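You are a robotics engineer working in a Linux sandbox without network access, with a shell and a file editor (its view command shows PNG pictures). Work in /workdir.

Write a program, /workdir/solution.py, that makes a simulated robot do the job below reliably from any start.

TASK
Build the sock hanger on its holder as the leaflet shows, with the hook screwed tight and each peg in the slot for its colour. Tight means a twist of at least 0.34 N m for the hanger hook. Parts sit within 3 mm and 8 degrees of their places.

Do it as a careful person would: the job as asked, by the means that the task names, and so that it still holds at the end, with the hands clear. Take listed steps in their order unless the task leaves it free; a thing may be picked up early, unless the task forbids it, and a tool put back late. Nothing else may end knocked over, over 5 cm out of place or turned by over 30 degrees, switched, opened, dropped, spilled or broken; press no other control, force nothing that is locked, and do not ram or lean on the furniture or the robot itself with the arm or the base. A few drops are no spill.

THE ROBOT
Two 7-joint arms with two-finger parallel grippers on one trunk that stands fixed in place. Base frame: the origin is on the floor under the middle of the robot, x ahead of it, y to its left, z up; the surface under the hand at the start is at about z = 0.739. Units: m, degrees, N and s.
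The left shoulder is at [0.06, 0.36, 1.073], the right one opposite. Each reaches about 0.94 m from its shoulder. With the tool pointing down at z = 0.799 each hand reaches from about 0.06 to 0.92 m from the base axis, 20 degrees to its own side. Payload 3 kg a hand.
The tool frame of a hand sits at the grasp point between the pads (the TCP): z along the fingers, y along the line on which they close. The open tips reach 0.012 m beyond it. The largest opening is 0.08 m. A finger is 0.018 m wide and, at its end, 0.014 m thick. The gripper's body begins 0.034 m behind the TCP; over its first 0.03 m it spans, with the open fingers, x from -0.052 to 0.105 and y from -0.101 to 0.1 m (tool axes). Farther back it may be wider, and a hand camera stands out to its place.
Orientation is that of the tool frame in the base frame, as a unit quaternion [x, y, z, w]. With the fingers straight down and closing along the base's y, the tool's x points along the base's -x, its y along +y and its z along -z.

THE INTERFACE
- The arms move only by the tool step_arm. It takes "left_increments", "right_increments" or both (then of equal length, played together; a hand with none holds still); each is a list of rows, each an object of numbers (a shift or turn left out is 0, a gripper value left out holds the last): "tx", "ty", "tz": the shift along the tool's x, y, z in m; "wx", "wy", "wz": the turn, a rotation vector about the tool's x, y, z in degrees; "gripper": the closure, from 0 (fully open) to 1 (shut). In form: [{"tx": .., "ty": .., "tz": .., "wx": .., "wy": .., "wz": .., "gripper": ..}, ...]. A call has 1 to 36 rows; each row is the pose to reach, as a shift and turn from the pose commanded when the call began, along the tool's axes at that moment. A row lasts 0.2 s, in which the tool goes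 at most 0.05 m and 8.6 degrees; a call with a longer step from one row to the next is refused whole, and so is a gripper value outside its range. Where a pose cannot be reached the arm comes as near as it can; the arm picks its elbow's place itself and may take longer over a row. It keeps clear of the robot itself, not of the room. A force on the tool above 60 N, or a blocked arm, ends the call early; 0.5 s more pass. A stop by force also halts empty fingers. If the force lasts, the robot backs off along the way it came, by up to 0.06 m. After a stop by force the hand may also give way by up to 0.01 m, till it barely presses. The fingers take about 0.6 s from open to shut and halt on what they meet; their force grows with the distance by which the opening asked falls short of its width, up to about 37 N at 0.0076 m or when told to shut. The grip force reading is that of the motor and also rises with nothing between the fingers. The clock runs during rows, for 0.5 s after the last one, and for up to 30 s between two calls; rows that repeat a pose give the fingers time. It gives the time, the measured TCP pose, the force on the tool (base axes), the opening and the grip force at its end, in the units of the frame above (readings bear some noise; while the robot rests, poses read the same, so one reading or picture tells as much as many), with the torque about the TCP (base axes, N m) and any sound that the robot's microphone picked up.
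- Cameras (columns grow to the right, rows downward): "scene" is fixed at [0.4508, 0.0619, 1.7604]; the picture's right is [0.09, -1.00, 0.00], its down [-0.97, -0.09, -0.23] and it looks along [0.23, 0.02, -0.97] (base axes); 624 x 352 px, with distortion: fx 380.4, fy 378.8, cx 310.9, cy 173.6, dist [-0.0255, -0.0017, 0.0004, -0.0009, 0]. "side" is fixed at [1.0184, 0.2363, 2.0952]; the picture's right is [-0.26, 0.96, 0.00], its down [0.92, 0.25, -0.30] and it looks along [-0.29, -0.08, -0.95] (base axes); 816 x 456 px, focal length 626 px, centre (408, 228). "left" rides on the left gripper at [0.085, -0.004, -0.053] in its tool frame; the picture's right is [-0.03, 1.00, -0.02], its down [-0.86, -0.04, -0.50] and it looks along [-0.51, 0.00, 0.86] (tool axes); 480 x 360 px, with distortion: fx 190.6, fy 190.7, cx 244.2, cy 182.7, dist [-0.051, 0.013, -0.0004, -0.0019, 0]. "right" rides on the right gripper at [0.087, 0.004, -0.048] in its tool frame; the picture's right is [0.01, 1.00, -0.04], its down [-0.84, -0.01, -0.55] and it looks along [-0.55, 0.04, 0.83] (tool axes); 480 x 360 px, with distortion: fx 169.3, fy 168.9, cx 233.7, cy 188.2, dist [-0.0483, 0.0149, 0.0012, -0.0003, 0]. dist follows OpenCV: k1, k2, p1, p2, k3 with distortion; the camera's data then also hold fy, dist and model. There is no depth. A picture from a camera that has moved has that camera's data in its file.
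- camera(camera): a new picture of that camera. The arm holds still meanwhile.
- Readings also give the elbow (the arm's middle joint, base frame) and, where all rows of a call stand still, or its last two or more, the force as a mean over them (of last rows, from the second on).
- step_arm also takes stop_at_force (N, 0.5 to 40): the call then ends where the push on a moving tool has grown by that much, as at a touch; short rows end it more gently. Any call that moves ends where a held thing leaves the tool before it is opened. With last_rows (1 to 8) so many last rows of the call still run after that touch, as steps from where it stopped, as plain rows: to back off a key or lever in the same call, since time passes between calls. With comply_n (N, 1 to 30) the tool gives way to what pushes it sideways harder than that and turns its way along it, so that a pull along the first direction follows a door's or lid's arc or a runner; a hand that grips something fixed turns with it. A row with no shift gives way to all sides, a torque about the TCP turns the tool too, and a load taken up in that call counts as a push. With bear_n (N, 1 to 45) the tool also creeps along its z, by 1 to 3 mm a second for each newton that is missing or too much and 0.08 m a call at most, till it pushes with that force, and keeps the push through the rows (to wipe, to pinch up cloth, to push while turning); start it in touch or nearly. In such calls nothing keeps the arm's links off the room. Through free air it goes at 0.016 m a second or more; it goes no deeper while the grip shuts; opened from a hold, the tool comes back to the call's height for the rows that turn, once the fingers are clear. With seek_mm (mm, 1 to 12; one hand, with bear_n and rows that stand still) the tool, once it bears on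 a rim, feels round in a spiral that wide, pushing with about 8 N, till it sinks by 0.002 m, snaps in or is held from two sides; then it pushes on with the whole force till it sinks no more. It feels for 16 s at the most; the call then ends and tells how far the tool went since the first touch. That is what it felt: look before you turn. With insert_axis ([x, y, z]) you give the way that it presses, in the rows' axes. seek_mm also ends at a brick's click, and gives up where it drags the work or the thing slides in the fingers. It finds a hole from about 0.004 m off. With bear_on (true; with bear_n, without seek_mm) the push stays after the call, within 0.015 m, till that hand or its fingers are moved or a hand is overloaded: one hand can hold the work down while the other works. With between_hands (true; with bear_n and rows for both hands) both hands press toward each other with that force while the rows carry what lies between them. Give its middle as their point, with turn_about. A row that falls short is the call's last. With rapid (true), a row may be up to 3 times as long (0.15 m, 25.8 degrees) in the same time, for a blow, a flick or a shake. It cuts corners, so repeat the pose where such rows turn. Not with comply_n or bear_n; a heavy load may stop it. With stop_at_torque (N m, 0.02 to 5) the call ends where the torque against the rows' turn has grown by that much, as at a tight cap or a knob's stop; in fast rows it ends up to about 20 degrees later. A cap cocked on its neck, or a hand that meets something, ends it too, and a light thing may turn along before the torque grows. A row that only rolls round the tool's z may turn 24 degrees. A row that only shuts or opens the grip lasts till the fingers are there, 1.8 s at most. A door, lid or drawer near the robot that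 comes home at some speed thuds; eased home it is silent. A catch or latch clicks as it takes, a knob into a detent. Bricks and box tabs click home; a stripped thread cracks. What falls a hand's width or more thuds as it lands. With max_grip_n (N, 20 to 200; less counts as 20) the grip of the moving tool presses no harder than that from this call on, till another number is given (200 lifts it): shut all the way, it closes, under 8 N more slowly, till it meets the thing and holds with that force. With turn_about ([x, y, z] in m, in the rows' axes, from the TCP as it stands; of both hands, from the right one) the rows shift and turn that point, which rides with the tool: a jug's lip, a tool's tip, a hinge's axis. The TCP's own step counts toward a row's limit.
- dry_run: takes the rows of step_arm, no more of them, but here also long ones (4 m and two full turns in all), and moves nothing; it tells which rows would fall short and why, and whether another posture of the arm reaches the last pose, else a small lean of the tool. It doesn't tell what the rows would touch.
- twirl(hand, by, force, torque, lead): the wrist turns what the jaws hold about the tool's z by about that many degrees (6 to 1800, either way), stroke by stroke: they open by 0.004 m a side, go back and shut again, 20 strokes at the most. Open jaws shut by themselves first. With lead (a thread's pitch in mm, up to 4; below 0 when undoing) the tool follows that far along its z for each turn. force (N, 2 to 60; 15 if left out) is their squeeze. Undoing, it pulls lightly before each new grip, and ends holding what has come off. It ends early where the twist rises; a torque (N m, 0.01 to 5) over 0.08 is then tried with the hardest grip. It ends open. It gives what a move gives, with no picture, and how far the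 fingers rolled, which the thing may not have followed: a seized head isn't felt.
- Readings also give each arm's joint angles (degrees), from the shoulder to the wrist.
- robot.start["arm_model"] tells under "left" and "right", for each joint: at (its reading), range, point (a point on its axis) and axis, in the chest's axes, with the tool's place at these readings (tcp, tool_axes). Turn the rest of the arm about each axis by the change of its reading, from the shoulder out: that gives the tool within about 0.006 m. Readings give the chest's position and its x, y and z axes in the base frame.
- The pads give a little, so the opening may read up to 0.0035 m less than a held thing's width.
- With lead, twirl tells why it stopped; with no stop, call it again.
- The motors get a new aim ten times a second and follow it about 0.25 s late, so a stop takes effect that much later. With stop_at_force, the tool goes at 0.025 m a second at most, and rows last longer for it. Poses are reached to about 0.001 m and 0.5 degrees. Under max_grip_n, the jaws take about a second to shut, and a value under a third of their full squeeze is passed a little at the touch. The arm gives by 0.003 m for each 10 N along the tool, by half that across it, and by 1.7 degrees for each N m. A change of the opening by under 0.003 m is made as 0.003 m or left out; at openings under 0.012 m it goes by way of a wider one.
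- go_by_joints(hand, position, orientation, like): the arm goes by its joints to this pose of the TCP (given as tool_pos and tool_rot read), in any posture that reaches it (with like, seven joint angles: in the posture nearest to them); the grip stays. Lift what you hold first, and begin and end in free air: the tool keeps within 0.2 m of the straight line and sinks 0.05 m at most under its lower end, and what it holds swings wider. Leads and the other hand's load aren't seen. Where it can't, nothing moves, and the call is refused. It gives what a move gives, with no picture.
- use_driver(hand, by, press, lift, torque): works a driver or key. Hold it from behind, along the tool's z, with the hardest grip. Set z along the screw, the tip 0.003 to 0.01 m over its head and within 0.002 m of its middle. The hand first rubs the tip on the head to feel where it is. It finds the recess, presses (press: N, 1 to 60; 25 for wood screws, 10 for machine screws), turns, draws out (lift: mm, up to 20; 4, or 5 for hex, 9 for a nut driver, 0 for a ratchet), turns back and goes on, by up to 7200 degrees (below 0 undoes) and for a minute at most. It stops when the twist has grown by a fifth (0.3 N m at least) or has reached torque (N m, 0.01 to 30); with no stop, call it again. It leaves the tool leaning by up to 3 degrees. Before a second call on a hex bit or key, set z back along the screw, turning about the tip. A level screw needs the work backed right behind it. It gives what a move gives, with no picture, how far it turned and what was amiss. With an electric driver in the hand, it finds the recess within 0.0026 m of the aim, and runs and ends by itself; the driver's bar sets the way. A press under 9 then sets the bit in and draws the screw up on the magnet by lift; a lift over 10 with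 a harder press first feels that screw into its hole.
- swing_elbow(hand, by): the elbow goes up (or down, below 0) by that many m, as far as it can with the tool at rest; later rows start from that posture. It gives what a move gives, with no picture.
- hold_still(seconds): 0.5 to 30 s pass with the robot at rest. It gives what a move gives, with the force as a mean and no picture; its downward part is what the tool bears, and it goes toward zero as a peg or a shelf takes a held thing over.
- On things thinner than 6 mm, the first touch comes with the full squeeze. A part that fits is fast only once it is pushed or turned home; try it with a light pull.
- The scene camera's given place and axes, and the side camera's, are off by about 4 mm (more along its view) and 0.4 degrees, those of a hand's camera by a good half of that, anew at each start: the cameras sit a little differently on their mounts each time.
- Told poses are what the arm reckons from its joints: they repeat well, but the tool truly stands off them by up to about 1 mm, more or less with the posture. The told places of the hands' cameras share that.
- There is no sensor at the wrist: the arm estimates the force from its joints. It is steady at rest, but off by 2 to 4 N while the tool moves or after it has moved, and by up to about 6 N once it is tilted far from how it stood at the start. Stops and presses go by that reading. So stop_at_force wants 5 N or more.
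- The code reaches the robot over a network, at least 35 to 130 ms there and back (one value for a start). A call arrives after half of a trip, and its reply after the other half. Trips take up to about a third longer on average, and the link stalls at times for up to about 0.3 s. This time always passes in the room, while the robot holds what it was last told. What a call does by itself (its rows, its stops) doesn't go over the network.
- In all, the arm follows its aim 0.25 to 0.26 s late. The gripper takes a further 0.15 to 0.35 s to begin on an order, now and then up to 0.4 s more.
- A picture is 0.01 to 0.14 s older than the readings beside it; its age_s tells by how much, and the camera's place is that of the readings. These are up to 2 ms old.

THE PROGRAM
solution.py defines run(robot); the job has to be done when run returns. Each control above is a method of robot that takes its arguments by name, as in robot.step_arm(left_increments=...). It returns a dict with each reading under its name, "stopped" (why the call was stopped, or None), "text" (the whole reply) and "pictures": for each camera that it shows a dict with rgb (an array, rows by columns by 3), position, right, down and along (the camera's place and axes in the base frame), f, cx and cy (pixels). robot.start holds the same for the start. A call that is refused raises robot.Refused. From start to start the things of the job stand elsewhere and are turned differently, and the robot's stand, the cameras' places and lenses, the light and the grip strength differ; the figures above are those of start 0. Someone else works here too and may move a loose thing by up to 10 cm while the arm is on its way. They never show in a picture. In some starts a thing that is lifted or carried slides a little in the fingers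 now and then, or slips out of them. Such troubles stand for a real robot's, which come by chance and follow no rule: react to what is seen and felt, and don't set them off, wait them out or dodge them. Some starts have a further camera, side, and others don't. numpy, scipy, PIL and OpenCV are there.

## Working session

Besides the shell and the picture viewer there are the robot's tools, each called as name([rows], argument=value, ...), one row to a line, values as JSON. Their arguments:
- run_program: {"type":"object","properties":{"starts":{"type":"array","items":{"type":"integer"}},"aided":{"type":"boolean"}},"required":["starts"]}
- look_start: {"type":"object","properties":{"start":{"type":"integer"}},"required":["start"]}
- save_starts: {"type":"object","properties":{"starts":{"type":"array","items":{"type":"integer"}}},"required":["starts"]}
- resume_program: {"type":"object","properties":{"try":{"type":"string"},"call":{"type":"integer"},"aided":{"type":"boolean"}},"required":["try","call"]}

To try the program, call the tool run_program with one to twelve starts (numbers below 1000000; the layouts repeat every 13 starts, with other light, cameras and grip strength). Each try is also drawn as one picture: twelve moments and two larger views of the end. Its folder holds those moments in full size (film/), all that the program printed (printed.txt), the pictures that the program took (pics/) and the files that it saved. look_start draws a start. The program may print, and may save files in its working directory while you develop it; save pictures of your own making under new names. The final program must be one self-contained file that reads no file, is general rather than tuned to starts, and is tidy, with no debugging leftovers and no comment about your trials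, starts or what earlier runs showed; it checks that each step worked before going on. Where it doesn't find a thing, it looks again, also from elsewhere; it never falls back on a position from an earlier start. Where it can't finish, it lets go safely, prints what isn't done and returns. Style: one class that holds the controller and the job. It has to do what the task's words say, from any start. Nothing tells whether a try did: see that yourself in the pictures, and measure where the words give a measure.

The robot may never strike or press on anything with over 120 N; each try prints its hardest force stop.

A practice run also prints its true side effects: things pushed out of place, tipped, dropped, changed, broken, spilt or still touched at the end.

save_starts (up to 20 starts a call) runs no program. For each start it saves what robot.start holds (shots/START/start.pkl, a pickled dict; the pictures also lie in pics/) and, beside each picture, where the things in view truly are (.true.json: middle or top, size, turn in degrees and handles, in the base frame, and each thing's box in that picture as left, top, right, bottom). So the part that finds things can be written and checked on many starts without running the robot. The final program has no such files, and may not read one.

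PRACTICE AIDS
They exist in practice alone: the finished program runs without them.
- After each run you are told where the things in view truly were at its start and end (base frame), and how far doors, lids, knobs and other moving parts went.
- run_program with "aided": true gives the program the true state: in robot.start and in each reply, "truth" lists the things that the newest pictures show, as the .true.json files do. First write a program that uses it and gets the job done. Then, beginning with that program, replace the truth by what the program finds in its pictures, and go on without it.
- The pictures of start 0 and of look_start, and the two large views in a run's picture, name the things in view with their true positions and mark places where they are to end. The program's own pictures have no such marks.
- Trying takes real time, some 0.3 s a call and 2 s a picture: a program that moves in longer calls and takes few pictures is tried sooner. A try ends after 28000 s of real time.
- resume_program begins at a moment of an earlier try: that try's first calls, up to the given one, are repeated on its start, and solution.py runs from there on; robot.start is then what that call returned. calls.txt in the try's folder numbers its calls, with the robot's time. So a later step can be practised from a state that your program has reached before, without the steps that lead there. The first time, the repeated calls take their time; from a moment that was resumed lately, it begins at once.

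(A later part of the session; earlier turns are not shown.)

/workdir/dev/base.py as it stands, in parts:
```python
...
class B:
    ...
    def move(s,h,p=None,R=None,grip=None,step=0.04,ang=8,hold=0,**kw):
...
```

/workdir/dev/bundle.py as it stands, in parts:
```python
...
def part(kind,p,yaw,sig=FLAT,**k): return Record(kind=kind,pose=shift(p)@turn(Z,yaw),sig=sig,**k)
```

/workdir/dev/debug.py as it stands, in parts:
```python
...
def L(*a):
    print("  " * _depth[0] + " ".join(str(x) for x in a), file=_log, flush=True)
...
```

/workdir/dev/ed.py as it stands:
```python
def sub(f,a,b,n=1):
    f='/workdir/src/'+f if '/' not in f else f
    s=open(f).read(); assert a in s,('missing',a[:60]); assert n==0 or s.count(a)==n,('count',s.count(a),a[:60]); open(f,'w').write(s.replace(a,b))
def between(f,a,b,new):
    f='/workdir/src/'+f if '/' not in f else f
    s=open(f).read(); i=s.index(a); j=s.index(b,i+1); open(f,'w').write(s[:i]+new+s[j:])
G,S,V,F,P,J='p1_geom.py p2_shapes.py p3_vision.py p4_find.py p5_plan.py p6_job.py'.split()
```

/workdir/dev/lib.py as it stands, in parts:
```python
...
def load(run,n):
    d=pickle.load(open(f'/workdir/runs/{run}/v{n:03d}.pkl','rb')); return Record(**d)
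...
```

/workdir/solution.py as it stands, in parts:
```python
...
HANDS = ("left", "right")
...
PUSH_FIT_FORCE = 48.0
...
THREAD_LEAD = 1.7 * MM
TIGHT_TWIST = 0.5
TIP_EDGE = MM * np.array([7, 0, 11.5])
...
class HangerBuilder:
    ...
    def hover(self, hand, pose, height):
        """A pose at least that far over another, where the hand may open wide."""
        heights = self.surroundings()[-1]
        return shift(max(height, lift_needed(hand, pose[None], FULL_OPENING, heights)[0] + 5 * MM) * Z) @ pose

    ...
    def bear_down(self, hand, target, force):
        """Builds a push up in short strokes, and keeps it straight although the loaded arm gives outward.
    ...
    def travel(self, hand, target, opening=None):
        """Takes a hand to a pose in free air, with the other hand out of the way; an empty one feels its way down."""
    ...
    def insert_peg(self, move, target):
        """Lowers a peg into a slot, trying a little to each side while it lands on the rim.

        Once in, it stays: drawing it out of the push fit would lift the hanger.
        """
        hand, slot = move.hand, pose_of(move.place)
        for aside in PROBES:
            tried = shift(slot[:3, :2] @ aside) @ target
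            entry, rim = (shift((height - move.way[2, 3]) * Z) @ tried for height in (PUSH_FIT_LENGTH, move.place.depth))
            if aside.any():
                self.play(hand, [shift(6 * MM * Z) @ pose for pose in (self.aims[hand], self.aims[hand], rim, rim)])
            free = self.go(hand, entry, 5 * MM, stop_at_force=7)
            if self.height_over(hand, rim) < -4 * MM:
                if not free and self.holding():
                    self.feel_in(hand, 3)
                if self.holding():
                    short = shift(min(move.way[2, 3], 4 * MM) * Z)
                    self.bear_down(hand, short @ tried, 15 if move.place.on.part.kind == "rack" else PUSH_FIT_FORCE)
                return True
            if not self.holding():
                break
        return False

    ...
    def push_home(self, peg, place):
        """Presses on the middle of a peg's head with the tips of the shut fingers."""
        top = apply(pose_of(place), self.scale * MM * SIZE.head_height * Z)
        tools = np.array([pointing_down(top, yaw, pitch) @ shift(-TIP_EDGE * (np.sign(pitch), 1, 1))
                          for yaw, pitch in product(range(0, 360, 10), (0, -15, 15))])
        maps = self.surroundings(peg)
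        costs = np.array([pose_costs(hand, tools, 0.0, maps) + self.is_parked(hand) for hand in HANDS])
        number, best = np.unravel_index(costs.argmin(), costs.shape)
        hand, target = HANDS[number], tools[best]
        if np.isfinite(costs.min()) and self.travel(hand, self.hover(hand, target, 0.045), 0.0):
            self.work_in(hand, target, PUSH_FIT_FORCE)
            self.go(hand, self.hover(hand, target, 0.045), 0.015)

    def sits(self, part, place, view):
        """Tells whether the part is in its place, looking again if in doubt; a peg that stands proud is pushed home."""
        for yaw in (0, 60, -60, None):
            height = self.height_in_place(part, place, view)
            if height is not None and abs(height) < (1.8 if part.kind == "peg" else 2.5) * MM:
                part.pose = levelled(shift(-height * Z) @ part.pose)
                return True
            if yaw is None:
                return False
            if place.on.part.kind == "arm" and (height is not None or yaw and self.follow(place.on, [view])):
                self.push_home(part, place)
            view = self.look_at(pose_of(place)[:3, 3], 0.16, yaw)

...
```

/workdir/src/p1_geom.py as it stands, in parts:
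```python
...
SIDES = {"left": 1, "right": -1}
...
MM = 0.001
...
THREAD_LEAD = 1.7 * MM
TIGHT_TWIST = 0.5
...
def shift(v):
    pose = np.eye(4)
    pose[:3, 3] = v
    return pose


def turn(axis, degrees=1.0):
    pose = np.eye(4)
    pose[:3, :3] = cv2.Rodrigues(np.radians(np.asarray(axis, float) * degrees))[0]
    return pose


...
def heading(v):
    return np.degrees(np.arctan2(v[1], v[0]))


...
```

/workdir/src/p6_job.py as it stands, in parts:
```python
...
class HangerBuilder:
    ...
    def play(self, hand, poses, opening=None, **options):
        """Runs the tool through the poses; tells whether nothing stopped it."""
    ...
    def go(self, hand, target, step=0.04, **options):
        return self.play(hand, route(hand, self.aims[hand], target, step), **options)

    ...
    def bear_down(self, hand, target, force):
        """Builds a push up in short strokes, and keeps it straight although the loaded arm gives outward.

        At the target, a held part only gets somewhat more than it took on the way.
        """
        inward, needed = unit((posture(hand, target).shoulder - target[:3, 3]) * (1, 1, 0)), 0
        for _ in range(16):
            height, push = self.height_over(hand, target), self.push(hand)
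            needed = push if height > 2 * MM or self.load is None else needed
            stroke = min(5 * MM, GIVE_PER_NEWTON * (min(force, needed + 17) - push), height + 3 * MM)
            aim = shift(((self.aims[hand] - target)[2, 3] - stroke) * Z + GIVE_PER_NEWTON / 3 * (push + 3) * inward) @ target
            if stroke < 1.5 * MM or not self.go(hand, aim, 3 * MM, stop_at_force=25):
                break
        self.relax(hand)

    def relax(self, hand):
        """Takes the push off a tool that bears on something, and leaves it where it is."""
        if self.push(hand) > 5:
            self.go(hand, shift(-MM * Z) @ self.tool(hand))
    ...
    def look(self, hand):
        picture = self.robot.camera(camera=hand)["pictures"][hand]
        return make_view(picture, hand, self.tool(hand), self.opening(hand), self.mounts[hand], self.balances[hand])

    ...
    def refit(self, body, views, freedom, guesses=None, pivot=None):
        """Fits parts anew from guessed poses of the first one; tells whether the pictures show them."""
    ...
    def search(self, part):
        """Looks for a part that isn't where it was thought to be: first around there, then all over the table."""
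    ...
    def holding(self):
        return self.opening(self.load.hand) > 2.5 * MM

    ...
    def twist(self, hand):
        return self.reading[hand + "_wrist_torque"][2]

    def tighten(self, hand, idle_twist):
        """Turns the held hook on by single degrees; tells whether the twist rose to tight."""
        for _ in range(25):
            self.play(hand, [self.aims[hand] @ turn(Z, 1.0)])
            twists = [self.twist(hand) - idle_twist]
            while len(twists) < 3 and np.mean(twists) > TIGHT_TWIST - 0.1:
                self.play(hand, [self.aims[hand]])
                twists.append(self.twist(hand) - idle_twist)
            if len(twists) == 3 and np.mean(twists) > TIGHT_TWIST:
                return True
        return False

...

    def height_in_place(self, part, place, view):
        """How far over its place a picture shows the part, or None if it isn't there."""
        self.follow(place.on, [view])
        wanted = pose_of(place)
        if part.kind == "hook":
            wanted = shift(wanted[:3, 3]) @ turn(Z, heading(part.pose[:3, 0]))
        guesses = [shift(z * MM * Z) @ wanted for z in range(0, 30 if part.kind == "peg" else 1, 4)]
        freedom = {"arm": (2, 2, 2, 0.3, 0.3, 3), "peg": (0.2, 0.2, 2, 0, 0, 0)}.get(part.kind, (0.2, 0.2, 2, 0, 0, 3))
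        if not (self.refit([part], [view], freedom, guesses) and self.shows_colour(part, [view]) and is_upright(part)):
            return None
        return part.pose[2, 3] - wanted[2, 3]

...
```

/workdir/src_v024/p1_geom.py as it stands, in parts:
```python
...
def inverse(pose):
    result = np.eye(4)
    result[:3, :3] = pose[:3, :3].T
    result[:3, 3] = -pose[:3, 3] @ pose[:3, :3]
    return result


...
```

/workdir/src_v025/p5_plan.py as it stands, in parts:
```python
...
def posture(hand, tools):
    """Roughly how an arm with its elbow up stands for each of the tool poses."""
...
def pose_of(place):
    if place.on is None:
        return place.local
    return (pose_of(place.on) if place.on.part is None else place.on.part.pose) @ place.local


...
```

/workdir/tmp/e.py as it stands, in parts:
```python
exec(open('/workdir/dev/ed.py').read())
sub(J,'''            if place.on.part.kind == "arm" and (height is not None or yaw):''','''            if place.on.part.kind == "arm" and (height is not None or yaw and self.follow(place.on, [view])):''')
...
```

```bash
cd /workdir && n=$(grep -n "^ *screw" runs/028_start34/log.txt | head -1 | cut -d: -f1); m=$(grep -n "=screw" runs/028_start34/log.txt | head -1 | cut -d: -f1); echo $n $m; dev/ln 028_start34 $n $m 150 | awk '{print}' | grep -v " 1r  *\[" | head -120
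```

```text
550 761
 screw move[0.3 left hook/teal(703.3 161.2 851.0|y20.9 t0.4) grip(0.0 0.0 71.4|y180.0 t180.0) end(702.1 161.9 839.0|y20.9 t0.0) final=hook]
 #174 l 20r {'stop_at_torque': 0.3} [699.4 161.9 920.3] F [0.8, 0.0, 2.2] Tz -0.04 w6.6/38 t331 
 #175 l 4r {'stop_at_torque': 0.3} [700. 163.3 920.3] F [-0.4, 1.0, 2.5] Tz -0.18 w6.6/38 t332 
 #176 l 1r g60 [699. 163.4 919. ] F [-1.8, -0.1, -0.2] Tz -0.22 w59.8/0 t334 
 #177 l 20r [701.6 162.3 921.5] F [0.1, -0.4, -0.2] Tz -0.11 w59.8/0 t338 
 #178 l 3r [701.5 162.3 920.8] F [-1.0, -1.5, -0.9] Tz -0.15 w59.8/0 t340 
 #179 l 1r g0 [701.7 161.9 920.9] F [0.0, -0.1, -0.1] Tz -0.07 w6.6/38 t341 
 #180 l 20r {'stop_at_torque': 0.3} [701.5 161.5 920.4] F [0.0, 1.2, 0.5] Tz -0.11 w6.6/38 t346 
 #181 l 4r {'stop_at_torque': 0.3} [702.2 161.5 920.4] F [-3.1, 1.1, -0.9] Tz -0.02 w6.6/38 t347 
 #182 l 1r g60 [701.6 161.9 920. ] F [-0.9, 1.2, 0.2] Tz -0.06 w59.8/0 t349 
 #183 l 20r [702.4 162.5 920.4] F [0.3, 0.8, -2.5] Tz 0.03 w59.8/0 t354 
 #184 l 3r [702. 162.3 920.5] F [-2.6, 0.2, 0.7] Tz -0.14 w59.8/0 t355 
 PIC 43 left
 refit hook 0.67 n132 /1 d [-0.5 -0.4 -1.8] [-0. -0. 0.] (701.6 161.5 847.5|y17.8 t0.0) 
 #187 l 1r g0 [702.4 161.3 918.6] F [-2.4, 1.3, 0.7] Tz -0.22 w6.6/38 t358 
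 #188 l 20r {'stop_at_torque': 0.3} [701.4 161.3 918.1] F [-3.3, -0.8, 4.0] Tz -0.11 w6.6/38 t363 
 #189 l 4r {'stop_at_torque': 0.3} [701.3 161.8 918. ] F [-5.0, 0.9, 5.0] Tz 0.02 w6.6/38 t364 
 #190 l 1r g60 [701.6 162.1 917.7] F [-1.4, 2.4, 0.2] Tz -0.03 w59.8/0 t366 
 #191 l 20r [702.6 161.8 917.5] F [-1.4, -0.2, -1.8] Tz -0.15 w59.8/0 t371 
 #192 l 3r [702.2 161.9 917.2] F [-0.5, 1.7, -1.1] Tz -0.22 w59.8/0 t372 
 #193 l 1r g0 [702.2 161.9 917.3] F [-0.2, 0.5, -1.4] Tz -0.26 w6.6/38 t374 
 #194 l 20r {'stop_at_torque': 0.3} [702.3 161.7 917.2] F [-2.0, -0.7, 0.7] Tz -0.17 w6.6/38 t375 STOP stopped in row 3 (left hand): the torque grew b
 tighten left -0.07
 =tighten False 
 #220 l 1r g60 [702.3 161.3 917.2] F [-0.7, 0.4, 0.8] Tz -0.08 w59.8/0 t398 
 #222 l 1r g0 [702.1 162.1 917.2] F [1.7, -0.7, 0.3] Tz -0.05 w6.6/37 t400 
 #223 l 20r {'stop_at_torque': 0.3} [701.4 162. 916.4] F [-0.2, -0.2, 3.3] Tz -0.14 w6.6/38 t404 
 #224 l 1r g60 [702.2 162.1 915.6] F [-2.6, 2.1, 0.7] Tz -0.08 w60.2/0 t406 
 #225 l 20r [702. 162.4 916.3] F [-2.7, 1.4, -0.8] Tz -0.16 w60.2/0 t411 
 #226 l 3r [701.9 162.7 916.4] F [-0.8, 1.1, 0.4] Tz -0.06 w60.2/0 t412 
 PIC 44 left
 refit hook 0.70 n140 /1 d [-0.6 -0.5 0.3] [-0. -0. -0.1] (701.5 161.4 845.4|y17.7 t0.0) 
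 #229 l 1r g0 [702.3 161.5 916.4] F [-0.7, 2.3, -0.8] Tz -0.09 w6.6/38 t415 
 #230 l 20r {'stop_at_torque': 0.3} [701.4 161.2 915.7] F [-3.4, -1.0, 2.5] Tz 0.12 w6.6/38 t419 
 #231 l 4r {'stop_at_torque': 0.3} [701.9 161.3 915.8] F [-7.2, -0.5, 2.2] Tz -0.05 w6.6/38 t421 
 #232 l 1r g60 [701.9 161.6 915.8] F [-3.8, 0.3, -0.6] Tz -0.08 w59.5/0 t423 
 #233 l 20r [701.9 162.8 915.7] F [1.0, 1.2, -1.0] Tz -0.16 w59.5/0 t427 
 #234 l 3r [702.4 162.1 915.6] F [0.4, 1.0, -0.1] Tz -0.14 w59.5/0 t428 
 #235 l 1r g0 [702.4 162.1 915.7] F [0.4, 1.2, 0.1] Tz -0.14 w6.6/39 t430 
 #236 l 20r {'stop_at_torque': 0.3} [701.9 160.9 915.4] F [0.7, -0.5, -0.2] Tz -0.17 w6.6/38 t434 STOP stopped in row 12 (left hand): the torque grew 
 tighten left -0.085
 =tighten False 
 #262 l 1r g60 [702. 160.5 915.5] F [0.1, -0.4, 0.5] Tz -0.07 w60.5/0 t456 
 #263 l 20r [702.6 162.1 915.3] F [0.0, -0.7, -2.3] Tz -0.18 w60.5/0 t460 
 #264 l 3r [702.5 162.4 915.2] F [-2.2, -0.7, -1.7] Tz -0.25 w60.5/0 t462 
 #265 l 1r g0 [702.2 162.2 915. ] F [-1.6, 0.0, -1.1] Tz -0.26 w6.6/38 t463 
 #266 l 20r {'stop_at_torque': 0.3} [701.8 161.3 914.5] F [-2.4, -0.9, 1.9] Tz -0.17 w6.6/38 t468 
 #267 l 14r {'stop_at_torque': 0.3} [701.7 161.6 914. ] F [-4.4, 1.5, 4.3] Tz -0.06 w6.6/38 t472 
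 #268 l 1r g60 [701.8 162.1 912.4] F [-0.7, 2.1, 0.1] Tz 0.11 w60.2/0 t474 
 #269 l 20r [702.5 162.4 913.3] F [-1.1, 0.4, -0.2] Tz -0.06 w60.2/0 t479 
 #270 l 3r [702.4 162.2 913.4] F [-0.5, 2.7, -1.4] Tz -0.23 w60.2/0 t480 
 PIC 45 left
 refit hook 0.84 n157 /1 d [-0.7 -0.4 0.6] [-0. -0. 0.3] (701.3 161.5 843.1|y-162.1 t0.0) 
 #273 l 1r g0 [702.5 162. 914.6] F [-0.9, 2.7, -0.6] Tz -0.15 w6.6/38 t482 
 #274 l 20r {'stop_at_torque': 0.3} [701.3 161.4 914.3] F [-2.5, -0.1, 4.0] Tz -0.09 w6.6/38 t487 
 #275 l 4r {'stop_at_torque': 0.3} [701.3 161.7 914.2] F [-3.3, -0.8, 5.5] Tz -0.04 w6.6/38 t489 
 #276 l 1r g60 [701. 161.8 914. ] F [-0.7, 2.5, -1.4] Tz -0.27 w60.5/0 t491 
 #277 l 20r [702.7 163. 912.1] F [-0.8, 0.2, -0.1] Tz -0.22 w60.5/0 t495 
 #278 l 3r [702.4 161.8 913.5] F [-0.3, 1.6, 0.4] Tz -0.1 w60.5/0 t496 
 #279 l 1r g0 [702.9 161.4 913.2] F [-0.5, 1.3, 0.5] Tz -0.04 w6.6/38 t498 
 #280 l 20r {'stop_at_torque': 0.3} [701.4 160.8 912.6] F [-1.9, 0.4, 3.1] Tz 0.0 w6.6/38 t504 
 #281 l 4r {'stop_at_torque': 0.3} [701.2 161.2 912.4] F [-4.6, -0.7, 4.3] Tz -0.19 w6.6/38 t506 
 #282 l 1r g60 [701. 161.6 912.2] F [-2.0, 1.1, 0.3] Tz -0.24 w59.8/0 t507 
 #283 l 20r [702.6 162.4 912.6] F [-0.7, 1.1, 0.6] Tz -0.14 w59.8/0 t512 
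 #284 l 3r [702.7 162. 912.6] F [-0.7, 1.4, -0.8] Tz -0.21 w59.8/0 t513 
 #285 l 1r g0 [702.9 162.5 912.5] F [0.2, 0.7, -0.2] Tz -0.27 w6.6/38 t515 
 #286 l 20r {'stop_at_torque': 0.3} [701.7 161. 912.2] F [-3.7, 0.3, 5.9] Tz -0.07 w6.6/38 t520 
 #287 l 4r {'stop_at_torque': 0.3} [701.1 161.8 911.8] F [-5.1, -1.6, 4.0] Tz -0.13 w6.6/38 t521 
 #288 l 1r g60 [701. 162.1 911.6] F [-1.4, -0.9, -1.1] Tz -0.22 w60.2/0 t523 
 #289 l 20r [703.1 162.4 911.1] F [0.5, -0.1, 0.8] Tz -0.08 w60.2/0 t527 
 #290 l 3r [702.4 162. 910.9] F [-0.2, 1.6, -0.2] Tz -0.16 w60.2/0 t529 
 PIC 46 left
 refit hook 0.78 n155 /1 d [-0.8 -0.3 -0.6] [-0. -0. 0.2] (701.3 161.6 840.1|y17.7 t0.0) 
 #293 l 1r g0 [702.4 162. 910.8] F [-0.1, 1.3, 0.3] Tz -0.16 w6.6/38 t531 
 #294 l 20r {'stop_at_torque': 0.3} [702.7 161.8 910.7] F [-1.9, -1.3, 1.6] Tz -0.03 w6.6/38 t533 STOP stopped in row 5 (left hand): the torque grew b
 tighten left -0.09
 =tighten False 
 #320 l 1r g60 [702.7 160.7 910.7] F [-0.2, 2.1, 0.4] Tz -0.19 w60.5/0 t556 
 #322 l 1r g0 [702.2 162.9 910.7] F [-0.6, 1.1, 0.4] Tz 0.02 w6.6/38 t558 
 #323 l 18r {'stop_at_torque': 0.3} [701.7 161.3 909.9] F [-2.8, 1.0, 2.8] Tz 0.06 w6.6/38 t562 
 #324 l 1r g60 [701.4 161.5 909.8] F [0.0, 1.5, -1.0] Tz 0.01 w59.8/0 t564 
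 #325 l 20r [702.4 162.2 910.2] F [-3.6, 1.0, 0.3] Tz -0.15 w59.8/0 t569 
 #326 l 3r [702.3 161.8 910.2] F [-2.0, 0.9, 1.0] Tz -0.14 w59.8/0 t570 
 #327 l 1r g0 [702.4 161.8 910.3] F [-2.0, 0.8, 1.0] Tz -0.13 w6.6/38 t572 
 #328 l 20r {'stop_at_torque': 0.3} [701.8 161.1 909.6] F [-4.1, -1.7, 6.1] Tz -0.04 w6.6/38 t576 
 #329 l 4r {'stop_at_torque': 0.3} [701.3 161.1 909.6] F [-2.0, -1.5, 3.3] Tz -0.14 w6.6/37 t578 
 #330 l 1r g60 [700.9 161. 909.5] F [0.3, -0.7, -1.4] Tz -0.18 w59.8/0 t580 
 #331 l 20r [702.6 162.3 907.5] F [-0.7, -1.3, -0.8] Tz 0.01 w59.8/0 t585 
 #332 l 3r [702.5 162.5 908.8] F [1.6, -0.3, -1.5] Tz -0.17 w59.8/0 t586 
 PIC 47 left
 refit hook 0.70 n139 /1 d [-0.8 -0.2 0.6] [-0. -0. 0.] (701.3 161.6 838.4|y17.7 t0.0) 
 #335 l 1r g0 [702.5 162.1 908.4] F [2.1, -0.7, -0.9] Tz -0.13 w7.3/38 t589 
 #336 l 20r {'stop_at_torque': 0.3} [702.9 161.6 908.2] F [-1.2, -0.5, -0.9] Tz -0.02 w7.3/38 t591 STOP stopped in row 6 (left hand): the torque grew 
 tighten left -0.09
 =tighten False 
 #362 l 1r g60 [702.5 161. 907.8] F [-0.7, 0.4, 1.0] Tz -0.17 w60.5/0 t614 
 #364 l 1r g0 [702.3 161.1 909.3] F [-4.2, -0.4, 0.7] Tz 0.09 w6.6/38 t616 
 #365 l 17r {'stop_at_torque': 0.3} [700.7 160.6 909. ] F [-8.5, -5.1, 3.7] Tz 3.13 w23.1/38 t620 
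 tighten left -0.09
 =tighten True 
 =screw True 
```

```bash
cd /workdir && cat > dev/tw.py <<'EOF'
import sys,re,glob
for r in sorted(glob.glob('/workdir/runs/%s*'%sys.argv[1])):
    try: L=open(r+'/log.txt').read().split('\n')
    except: continue
    for i,l in enumerate(L):
        if '=tighten True' in l:
            j=i
            while not L[j].strip().startswith('tighten'): j-=1
            k=j
            while not L[k].strip().startswith('screw'): k-=1
            end=float(re.search(r'end\(\S+ \S+ ([\d.]+)',L[k]).group(1)); gz=float(re.search(r'grip\(\S+ \S+ ([-\d.]+)',L[k]).group(1))
            z=float(re.search(r'\[\s*\S+\s+\S+\s+([\d.]+)\s*\] F',L[j-1]).group(1))
            m=j
            while 'refit hook' not in L[m] and m>k: m-=1
            hz=re.search(r'\(\S+ \S+ ([\d.]+)\|',L[m]).group(1)
            print(r[14:], 'idle',L[j].split()[-1], 'tool-h %.1f'%(z-gz-end), 'lastfit %.1f'%(float(hz)-end), re.search(r'(\d+)r',L[j-1]).group(1), (re.search(r'row (\d+)',L[j-1]) or [0,'-'])[1], [float(re.search(r'Tz (\S+)',x).group(1)) for x in L[j-1:i] if 'Tz' in x])
EOF
python dev/tw.py 028; python dev/tw.py 027;python dev/tw.py 025
```

```text
028_start0 idle 0.06 tool-h -0.7 lastfit 1.5 20 20 [0.11, 0.18, 0.17, 0.27, 0.31, 0.46, 0.5, 0.42, 0.46, 0.35, 0.3, 0.42, 0.39, 0.44, 0.44, 0.55, 0.52, 0.48, 0.65, 0.54, 0.49, 0.63, 0.55, 0.51]
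028_start17 idle -0.035 tool-h -0.8 lastfit 0.4 20 20 [0.3, 0.51, 0.48, 0.44]
028_start22 idle 0.12 tool-h -0.5 lastfit -0.1 20 6 [0.11, 0.17, 0.24, 0.22, 0.43, 0.62, 0.57, 0.57, 0.68, 0.63, 0.66]
028_start24 idle 0.15 tool-h -1.0 lastfit 2.1 4 4 [0.05, 0.14, 0.33, 0.4, 0.48, 0.52, 0.61, 0.57, 0.52, 0.64, 0.6, 0.55, 0.66, 0.61, 0.55, 0.69, 0.62, 0.57, 0.68, 0.62, 0.61, 0.71, 0.62, 0.62, 0.74, 0.74, 0.69]
028_start30 idle 0.035 tool-h -1.3 lastfit -0.7 4 3 [0.66, 0.86, 0.81, 0.78]
028_start32 idle 0.13 tool-h 0.3 lastfit 1.4 20 5 [0.14, 0.24, 0.3, 0.26, 0.54, 0.52, 0.72, 0.69, 0.63]
028_start33 idle 0.005 tool-h -0.9 lastfit 2.9 4 4 [-0.04, -0.06, -0.04, 0.02, 0.12, 0.32, 0.53, 0.49, 0.46, 0.56, 0.5, 0.48]
028_start34 idle -0.09 tool-h -1.4 lastfit -0.6 17 - [3.13, 2.85, 2.44, 2.16]
028_start34 idle -0.15 tool-h -0.3 lastfit 0.3 7 3 [0.04, 0.28, 0.28, 0.26, 0.47, 0.47, 0.45]
028_start37 idle 0.02 tool-h -0.9 lastfit 2.2 4 4 [0.11, 0.32, 0.44, 0.4, 0.45, 0.38, 0.52, 0.47, 0.44, 0.49, 0.44, 0.4, 0.64, 0.56, 0.5]
028_start39 idle 0.075 tool-h -0.4 lastfit 0.7 4 3 [0.24, 0.55, 0.48, 0.43, 0.6, 0.52, 0.48, 0.67, 0.58, 0.52]
025_start0 idle 0 tool-h -0.2 lastfit 0.9 4 3 [0.16, 0.13, 0.13, 0.28, 0.56, 0.52, 0.47]
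025_start12 idle -0.15 tool-h 0.1 lastfit 2.4 20 16 [0.41, 0.62, 0.6, 0.56]
025_start17 idle -0.055 tool-h -0.9 lastfit 0.3 4 3 [0.44, 0.66, 0.59, 0.54]
025_start24 idle 0.09 tool-h 0.2 lastfit 2.8 4 4 [0.21, 0.26, 0.33, 0.29, 0.54, 0.52, 0.47, 0.66, 0.62, 0.6]
025_start25 idle 0.015 tool-h -0.2 lastfit 0.9 20 - [2.1, 2.19, 2.04, 1.98]
025_start27 idle 0.08 tool-h -1.9 lastfit 1.2 4 4 [0.82, 1.03, 1.01, 0.97]
025_start29 idle 0.025 tool-h -0.7 lastfit 1.0 20 13 [-0.11, -0.05, -0.01, 0.04, 0.13, 0.14, 0.15, 0.09, 0.19, 0.22, 0.24, 0.25, 0.28, 0.33, 0.38, 0.46, 0.41, 0.4, 0.55, 0.51, 0.48, 0.64, 0.44, 0.42, 0.65, 0.59, 0.53]
025_start30 idle 0.05 tool-h -1.0 lastfit -0.6 4 4 [0.71, 0.84, 0.79, 0.77]
025_start31 idle -0.05 tool-h -1.5 lastfit -0.6 4 4 [-0.1, 0.01, 0.03, 0.08, 0.13, 0.47, 0.37, 0.33, 0.4, 0.34, 0.32, 0.54, 0.46, 0.44]
025_start34 idle -0.15 tool-h -0.2 lastfit 0.3 19 - [2.11, 2.16, 1.94, 1.79]
```

```bash
cd /workdir && cat > dev/bd.py <<'EOF'
import sys,re,glob
for r in sorted(glob.glob('/workdir/runs/%s*'%sys.argv[1])):
    try: L=open(r+'/log.txt').read().split('\n')
    except: continue
    for i,l in enumerate(L):
        if l.strip().startswith('bear_down') and l.strip().endswith(' 48'):
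            z=float(re.search(r'\(\S+ \S+ ([\d.]+)\|',l).group(1)); ind=len(l)-len(l.lstrip()); j=i+1; out=[]
            while len(L[j])-len(L[j].lstrip())>ind:
                m=re.search(r'([\d.]+)\s*\] F \[\S+ \S+ (\S+)\]',L[j])
                if m: out.append('%.1f/%.0f'%(float(m.group(1))-z,float(m.group(2))))
                j+=1
            ph='push_home' in ''.join(L[i-14:i]) and 'insert_peg' not in ''.join(L[i-6:i])
            while '=height_in_place' not in L[j] and j<len(L)-1: j+=1
            print(r[23:],i,'PH' if ph else '  ',' '.join(out[-6:-1]),'h',L[j].split()[-1])
EOF
python dev/bd.py 028 | awk 'NR%2==0 || /^37/' | head -90; cd dev; python tl.py 2.5 028
```

```text
0 748    5.0/12 0.4/12 0.2/19 0.2/23 0.2/27 h 9.162e-05
0 872    3.7/11 -0.3/12 -0.4/16 -0.4/22 -0.4/25 h 2.529e-05
0 972 PH 0.7/30 0.7/33 0.6/36 0.5/43 0.6/45 h -0.000534
0 1095    6.0/12 0.6/12 0.3/18 0.3/22 0.3/26 h -0.000253
0 1232    12.3/10 9.2/11 1.5/9 -0.7/12 -2.6/12 h 0.009685
0 1323    4.4/13 0.2/13 -0.2/18 -0.2/23 -0.3/28 h -6.005e-05
0 1444    6.7/13 0.8/14 0.3/18 0.3/23 0.3/27 h 0.0001229
17 823    3.0/17 -0.1/20 -0.1/24 -0.1/28 -0.2/32 h -0.0001409
17 917 PH 1.5/23 1.4/30 0.7/36 0.6/40 0.6/47 h -0.0003263
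17 1053    9.9/26 9.4/32 4.5/32 -0.8/31 -3.3/30 h 0.008936
17 1147    5.5/34 0.1/34 0.0/38 -0.1/41 -2.4/43 h 0.0001066
17 1272    0.0/28 0.0/33 -0.4/36 -0.5/40 -1.2/42 h -0.0004092
17 1433 PH 1.0/27 0.9/33 0.9/36 0.8/41 0.8/45 h -0.0004567
17 1561    7.4/23 2.0/24 -0.3/29 -0.3/34 -0.4/36 h -0.0002629
22 1110    2.4/17 -0.2/22 -0.2/26 -0.4/30 -1.1/33 h -0.0004815
22 1243    -0.9/34 -0.9/38 -1.0/42 -1.0/44 -1.0/46 h 0.001687
22 1382    0.3/18 0.0/21 -0.1/26 -0.8/29 -1.0/32 h -8.9e-05
22 1505    2.2/19 -1.1/23 -1.2/27 -1.2/29 -1.2/32 h -0.0001824
22 1642    -0.4/17 -0.4/22 -0.5/24 -0.5/29 -0.5/29 h -0.0005823
22 1770    -1.2/20 -1.2/21 -1.3/25 -1.3/29 -1.3/31 h -0.0003052
24 791    1.1/16 0.1/20 0.0/25 -0.2/28 -0.2/30 h -0.0001875
24 989    0.2/13 -0.2/19 -0.3/22 -0.4/26 -0.5/29 h -0.0001744
24 1124    0.8/15 0.4/20 0.3/23 0.3/28 0.1/30 h -2.793e-06
24 1246    6.9/12 1.8/11 -0.2/17 -0.9/20 -1.8/24 h -0.0008652
24 1383    3.6/11 0.3/13 0.3/16 0.2/20 0.2/25 h -0.0003272
24 1503    8.0/11 2.8/9 0.7/14 0.7/21 0.8/23 h 0.000206
30 650    2.9/13 0.2/15 0.2/21 0.0/26 0.0/29 h 0.0001555
30 772    3.9/9 0.3/12 0.1/17 0.1/20 0.0/26 h -0.0007563
30 906    10.7/3 9.8/8 5.2/9 -0.1/8 -3.1/8 h 0.009537
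30 997    0.7/7 0.6/13 0.5/17 0.3/21 -0.4/24 h -0.001241
30 1119    0.3/11 0.3/15 0.1/22 0.1/22 -2.2/22 h -0.0009283
30 1279 PH -0.1/30 -0.1/34 -0.1/38 -0.1/40 -0.1/45 h -0.0005821
30 1405    6.8/6 1.4/5 0.3/10 0.2/16 0.2/21 h -0.000276
32 731    7.5/10 2.2/10 0.6/16 0.6/20 0.6/25 h 0.001408
32 854    0.0/4 0.0/8 0.0/14 0.0/16 0.0/20 h -0.0001029
32 990    5.5/5 0.8/8 0.8/13 0.8/18 0.7/21 h -0.0001324
32 1112    3.5/5 0.0/8 0.0/13 0.0/18 -0.1/22 h -0.0004736
32 1246    1.6/8 0.5/14 0.4/18 0.4/22 0.4/25 h 0.0002369
32 1368    8.2/1 2.9/2 0.6/6 0.6/14 0.6/17 h -0.0003381
33 833    -1.1/20 -1.1/22 -1.2/25 -1.2/28 -1.2/30 h 0.0003636
33 960    9.0/11 3.7/10 0.8/13 0.8/20 0.8/24 h 0.0003717
33 1092    -0.5/17 -0.5/20 -0.5/25 -0.6/27 -0.7/30 h -0.0001181
33 1215    1.7/9 0.2/15 0.2/18 0.2/23 0.2/26 h -0.0003597
33 1361    -0.3/14 -0.5/18 -0.6/21 -0.6/26 -0.6/28 h -0.000199
33 1488    3.6/11 -0.2/13 -0.2/16 -0.3/22 -0.3/26 h -7.914e-05
34 936    0.2/33 0.1/39 -1.1/42 -1.2/43 -1.3/47 h -0.000138
34 1074    -0.3/31 -0.3/35 -0.5/41 -0.5/44 -0.6/47 h -0.0004012
34 1217    9.7/19 9.5/28 6.3/33 2.1/32 -3.2/30 h 0.009449
34 1305    9.4/17 9.3/23 6.4/25 1.3/25 -2.9/26 h 0.009958
34 1394    6.8/24 1.7/22 0.4/28 0.3/32 0.3/39 h 0.0004926
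34 1535    7.4/25 2.5/25 0.8/31 0.7/37 0.6/40 h -0.0002942
34 1660    4.0/25 -0.2/27 -0.3/31 -0.4/37 -0.5/41 h -0.0005659
37 786    1.1/20 -0.1/25 -1.4/27 -1.4/30 -1.5/31 h -0.0001711
37 862    -1.3/27 -1.3/31 -1.3/31 -1.3/35 -1.3/38 h 0.0001176
37 927    2.9/20 0.4/23 -0.9/27 -1.4/30 -1.6/32 h -0.0005698
37 988    6.5/15 1.6/17 -0.3/22 -0.5/26 -1.2/29 h -0.0002569
37 1062    13.8/24 8.4/24 4.9/26 0.0/28 -1.6/30 h 0.001387
37 1123    4.2/17 -0.1/20 -0.1/25 -0.4/27 -1.5/31 h -0.0001357
37 1184    1.7/17 -0.1/22 -0.4/27 -1.4/28 -1.4/32 h -0.0004441
37 1245    2.0/19 -0.5/25 -0.8/28 -1.3/30 -1.4/33 h -0.0003333
37 1319    9.1/26 3.2/24 -0.4/24 -1.2/26 -1.6/28 h -0.0001315
37 1380    8.4/19 3.7/19 -0.1/22 -0.3/27 -1.5/28 h 8.987e-05
37 1440    0.7/14 -0.3/19 -0.3/23 -0.5/25 -1.5/28 h -0.0003878
37 1510    15.0/24 9.9/23 5.0/25 0.5/24 -1.5/28 h 0.0001373
39 646    6.5/7 1.4/7 0.5/13 0.4/17 0.4/22 h 5.993e-05
39 772    4.5/24 0.1/24 0.0/30 0.0/35 -0.6/39 h 9.054e-05
39 910    -0.5/7 -0.5/11 -0.5/14 -0.5/18 -0.5/19 h 0.0003327
39 1030    7.8/7 2.3/7 0.3/12 0.3/17 0.2/22 h -0.0003401
39 1176    12.8/5 9.1/5 3.4/4 -2.0/6 h 0.01062
39 1265    5.1/6 0.9/6 0.1/11 0.1/17 0.0/21 h 0.0001242
39 1385    1.9/11 -0.4/15 -0.4/18 -0.4/23 -0.4/26 h -0.0001293
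110 [94 15  0  0  0  1]Traceback (most recent call last):
  File "/workdir/dev/tl.py", line 24, in <module>
    if max(r[-1])>=int(sys.argv[1]): print(*r)
                   ~~~^^^^^^^^^^^^^
ValueError: invalid literal for int() with base 10: '2.5'
```

```bash
cd /workdir && cp -r src src_v028 && sed -n 275,313p src/p5_plan.py && python - <<'EOF'
exec(open('/workdir/dev/ed.py').read())
between(J,'    def tighten(self','    def height_in_place','''    def tighten(self, hand, tools, idle_twist):
        """Turns the held hook through poses a degree apart, a few at a time; tells whether the twist rose to tight."""
        while tools and self.holding():
            self.go(hand, tools[0])
            twists = [self.twist(hand) - idle_twist]
            while len(twists) < 3 and np.mean(twists) > TIGHT_TWIST:
                self.play(hand, [self.aims[hand]])
                twists.append(self.twist(hand) - idle_twist)
            if np.mean(twists) > TIGHT_TWIST:
                return True
            tools = tools[1 if twists[0] > TIGHT_TWIST / 3 else 4:]
        return False

    def screw(self, move):
        """Runs the hook down the stud in half turns, letting go of its ring to go back; tells whether it is tight."""
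        hand, hook, seat, idle_twists = move.hand, move.part, pose_of(move.place), [self.twist(move.hand)]
        pose = shift([*seat[:2, 3], hook.pose[2, 3]]) @ turn(Z, heading(hook.pose[:3, 0]))
        grip, caught = inverse(pose) @ self.aims[hand], False
        for stroke in range(22):
            by = max(SIDES[hand] * posture(hand, pose @ grip).roll + 100, 10)
            turns = [pose @ turn(Z, -angle) @ shift(-self.scale * THREAD_LEAD * angle / 360 * Z) for angle in range(int(by))]
            tools = [shift(-MM * Z) @ turned @ grip for turned in turns]
            if caught or (turns[-1] - seat)[2, 3] < 2 * MM:
                if self.tighten(hand, tools, np.median(idle_twists)):
                    return True
                caught = False
            else:
                caught = not self.play(hand, tools[::8], stop_at_torque=0.5)
                idle_twists += [] if caught else [self.twist(hand)]
            pose = shift(turns[-1][:3, 3]) @ turn(Z, heading(hook.pose[:3, 0]))
            grip = max((move.grip, move.grip @ turn(Z, 180)), key=lambda g: SIDES[hand] * posture(hand, pose @ g).roll)
            load, self.load, hook.pose = self.load, None, pose
            self.grip(hand, 0.06)
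            self.go(hand, pose @ grip)
            if stroke % 3 == 1 and self.refit([hook], [self.look(hand)], (0.3, 0.3, 3, 0, 0, 5)):
                pose = shift([*pose[:2, 3], hook.pose[2, 3]]) @ turn(Z, heading(pose[:3, 0]))
                self.go(hand, pose @ grip)
            self.grip(hand, 0.0)
            self.load, load.in_tool = load, inverse(grip)
            if not self.holding():
                break
        return False

''')
sub(J,'''        At the target, a held part only gets somewhat more than it took on the way.
        """''','''        At the target, a held part only gets somewhat more than it took on the way. Tells whether it met a firm stop.
        """''')
sub(J,'''                break
        self.relax(hand)

    def relax''','''                break
        self.relax(hand)
        return push > needed + 8

    def relax''')
EOF
sed -n 29,52p src/p5_plan.py
```

```text
    costs = np.stack([np.abs(SIDES[hand] * posture(hand, tools).roll - 90) / 40 for hand in HANDS], 1)
    return np.where((grips.poses[:, 2, 2] < -0.999) & (np.abs(grips.poses[:, 0, 3]) < MM), costs, np.inf)


def new_place(local, on=None, depth=0.0, part=None, **names):
    """Where a part goes: it sinks in by depth, at the pose local of the part that fills the place it is on."""
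    return Record(local=local, on=on, depth=depth, part=part, **names)


def pose_of(place):
    if place.on is None:
        return place.local
    return (pose_of(place.on) if place.on.part is None else place.on.part.pose) @ place.local


def stand_in(seat):
    return new_part(seat.kind, pose_of(seat))


def onward_costs(goal_costs, stops, stop_costs):
    """For each stop, what the cheapest chain of moves from there to a goal costs."""
    first = {}
    taking = stop_costs[[first.setdefault(id(place), number) for number, (place, _) in enumerate(stops)]]
    onward = np.full(len(stops), np.inf)
    for _ in range(4):
        ends = np.vstack([goal_costs, stop_costs + onward[:, None, None]])
        onward = (taking + ends.min(0)).min((1, 2)) + REGRIP_COST
    return onward


def cheapest_move(part, grips, ends, costs, rival=Record(cost=np.inf)):
    """The move with the least of the costs by end, hand and grip, unless the rival is as cheap."""
    if costs.min(initial=np.inf) >= rival.cost:
        return rival
    end, hand, grip = np.unravel_index(costs.argmin(), costs.shape)
    return Record(cost=costs.min(), part=part, hand=HANDS[hand], grip=grips.poses[grip], width=grips.widths[grip],
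                  opening=grips.openings[grip], rough=np.isnan(grips.widths[grip]), place=ends[end][0], way=ends[end][1])


def route(hand, start, end, step=0.04, turn_step=8.0):
    """Tool poses from start to end along a line, turning the way round that the wrist can."""
    lean = angle_between(start[:3, 2], end[:3, 2])
    axis = unit(np.cross(Z, end[:3, 2] @ start[:3, :3]))
    twist = heading((inverse(start @ turn(axis, lean)) @ end)[:3, 0])
    expected = SIDES[hand] * (posture(hand, start).roll - posture(hand, end).roll)
    twist = expected + wrapped(twist - expected)
    way = end[:3, 3] - start[:3, 3]
    count = int(max(np.linalg.norm(way) / step, np.hypot(lean, twist) / turn_step)) + 1
    return [shift(t * way) @ start @ turn(axis, t * lean) @ turn(Z, t * twist)
            for t in np.arange(1, count + 1) / count]


def rows_for(origin, poses):
    """The rows for step_arm; their rotation vectors run on beyond half a turn."""
    rows, last = [], np.zeros(3)
    for pose in poses:
        step = inverse(origin) @ pose
        vector = rotation_of(step)
        last = min((vector, vector - 360 * unit(vector)), key=lambda v: np.linalg.norm(v - last))
        rows.append(dict(zip(("tx", "ty", "tz", "wx", "wy", "wz"), np.r_[step[:3, 3], last].tolist())))
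    return rows
```

```bash
cd /workdir && python - <<'EOF'
exec(open('/workdir/dev/ed.py').read())
sub(G,'TIGHT_TWIST = 0.5','TIGHT_TWIST = 0.6')
sub(P,'return Record(local=local, on=on, depth=depth, part=part, **names)','return Record(local=local, on=on, depth=depth, part=part, wants_push=False, **names)')
sub(J,'''                    short = shift(min(move.way[2, 3], 4 * MM) * Z)
                    self.bear_down(hand, short @ tried, 15 if move.place.on.part.kind == "rack" else PUSH_FIT_FORCE)
''','''                    short, in_arm = shift(min(move.way[2, 3], 4 * MM) * Z), move.place.on.part.kind == "arm"
                    home = self.bear_down(hand, short @ tried, PUSH_FIT_FORCE if in_arm else 15)
                    move.place.wants_push = in_arm and not home
''')
sub(J,'''        hand, target = HANDS[number], tools[best]
        if np.isfinite(costs.min()) and self.travel(hand, self.hover(hand, target, 0.045), 0.0):''','''        hand, target, place.wants_push = HANDS[number], tools[best], False
        if np.isfinite(costs.min()) and self.travel(hand, self.hover(hand, target, 0.045), 0.0):''')
sub(J,'''            if height is not None and abs(height) < (1.8 if part.kind == "peg" else 2.5) * MM:''','''            if height is not None and abs(height) < (1.8 if part.kind == "peg" else 2.5) * MM and not place.wants_push:''')
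sub(J,'''a peg that stands proud is pushed home."""''','''a peg that may stand proud is pushed home."""''')
EOF
awk 'length>130' src/p*.py | wc -l; cat src/p*.py dev/debug.py > solution.py; python -c "import solution"; cat dev/fin.py; cat dev/st
```

```text
1
from lib import *
for run in sorted(sum([glob.glob('/workdir/runs/%s*'%p) for p in sys.argv[1:]],[])):
    run=run.split('/')[-1]; b=builder(run)
    if not b.truth: continue
    P=[x for x in b.truth if 'peg' in x['name']]; A=[x for x in b.truth if 'arm' in x['name']]
    top=np.median([a['foot_top_z'][1] for a in A])
    print(run,len(P),'tilts',[x['tilt'] for x in P],'heights',[int(round(1000*(x['centre'][2]-top)+30.5)) for x in P])
#!/usr/bin/env python
"""st RUN... : one line story per run"""
import sys,re
for run in sys.argv[1:]:
    out=[]; pic=0
    for n,l in enumerate(open('/workdir/runs/%s/log.txt'%run.split('/')[-1])):
        l=l.strip()
        if l.startswith('PIC'): pic=l.split()[1]
        m=re.match(r'=next_move move\[([\d.]+) (\w)\w+ (\w+)/(\w+)\(.*?t([\d.]+)\).*final=(.*?)\]',l)
        if m: out.append('%s%s%.0f%s%s'%(m[3][:2],m[2].upper(),float(m[1]),'t%.0f'%float(m[5]) if float(m[5])>3 else '','>' if m[6]=='station' else ''))
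        elif l.startswith('DROP'): out.append('DROP')
        elif 'left the tool' in l: out.append('SLIP')
        elif l.startswith('search'): out.append('S@%s'%pic)
        elif l.startswith('=search False'): out.append('LOST')
        elif re.match(r'=(pick|deliver|insert|sits|confirm|screw|square_up|travel) False',l): out.append('!%s:%d'%(l[1:4],n+1))
        elif re.match(r'(swing|push_home|feel_in|put_aside)',l): out.append(l[:4])
        elif 'Error' in l: out.append(l[:100])
    print(run[-8:],' '.join(out))
```

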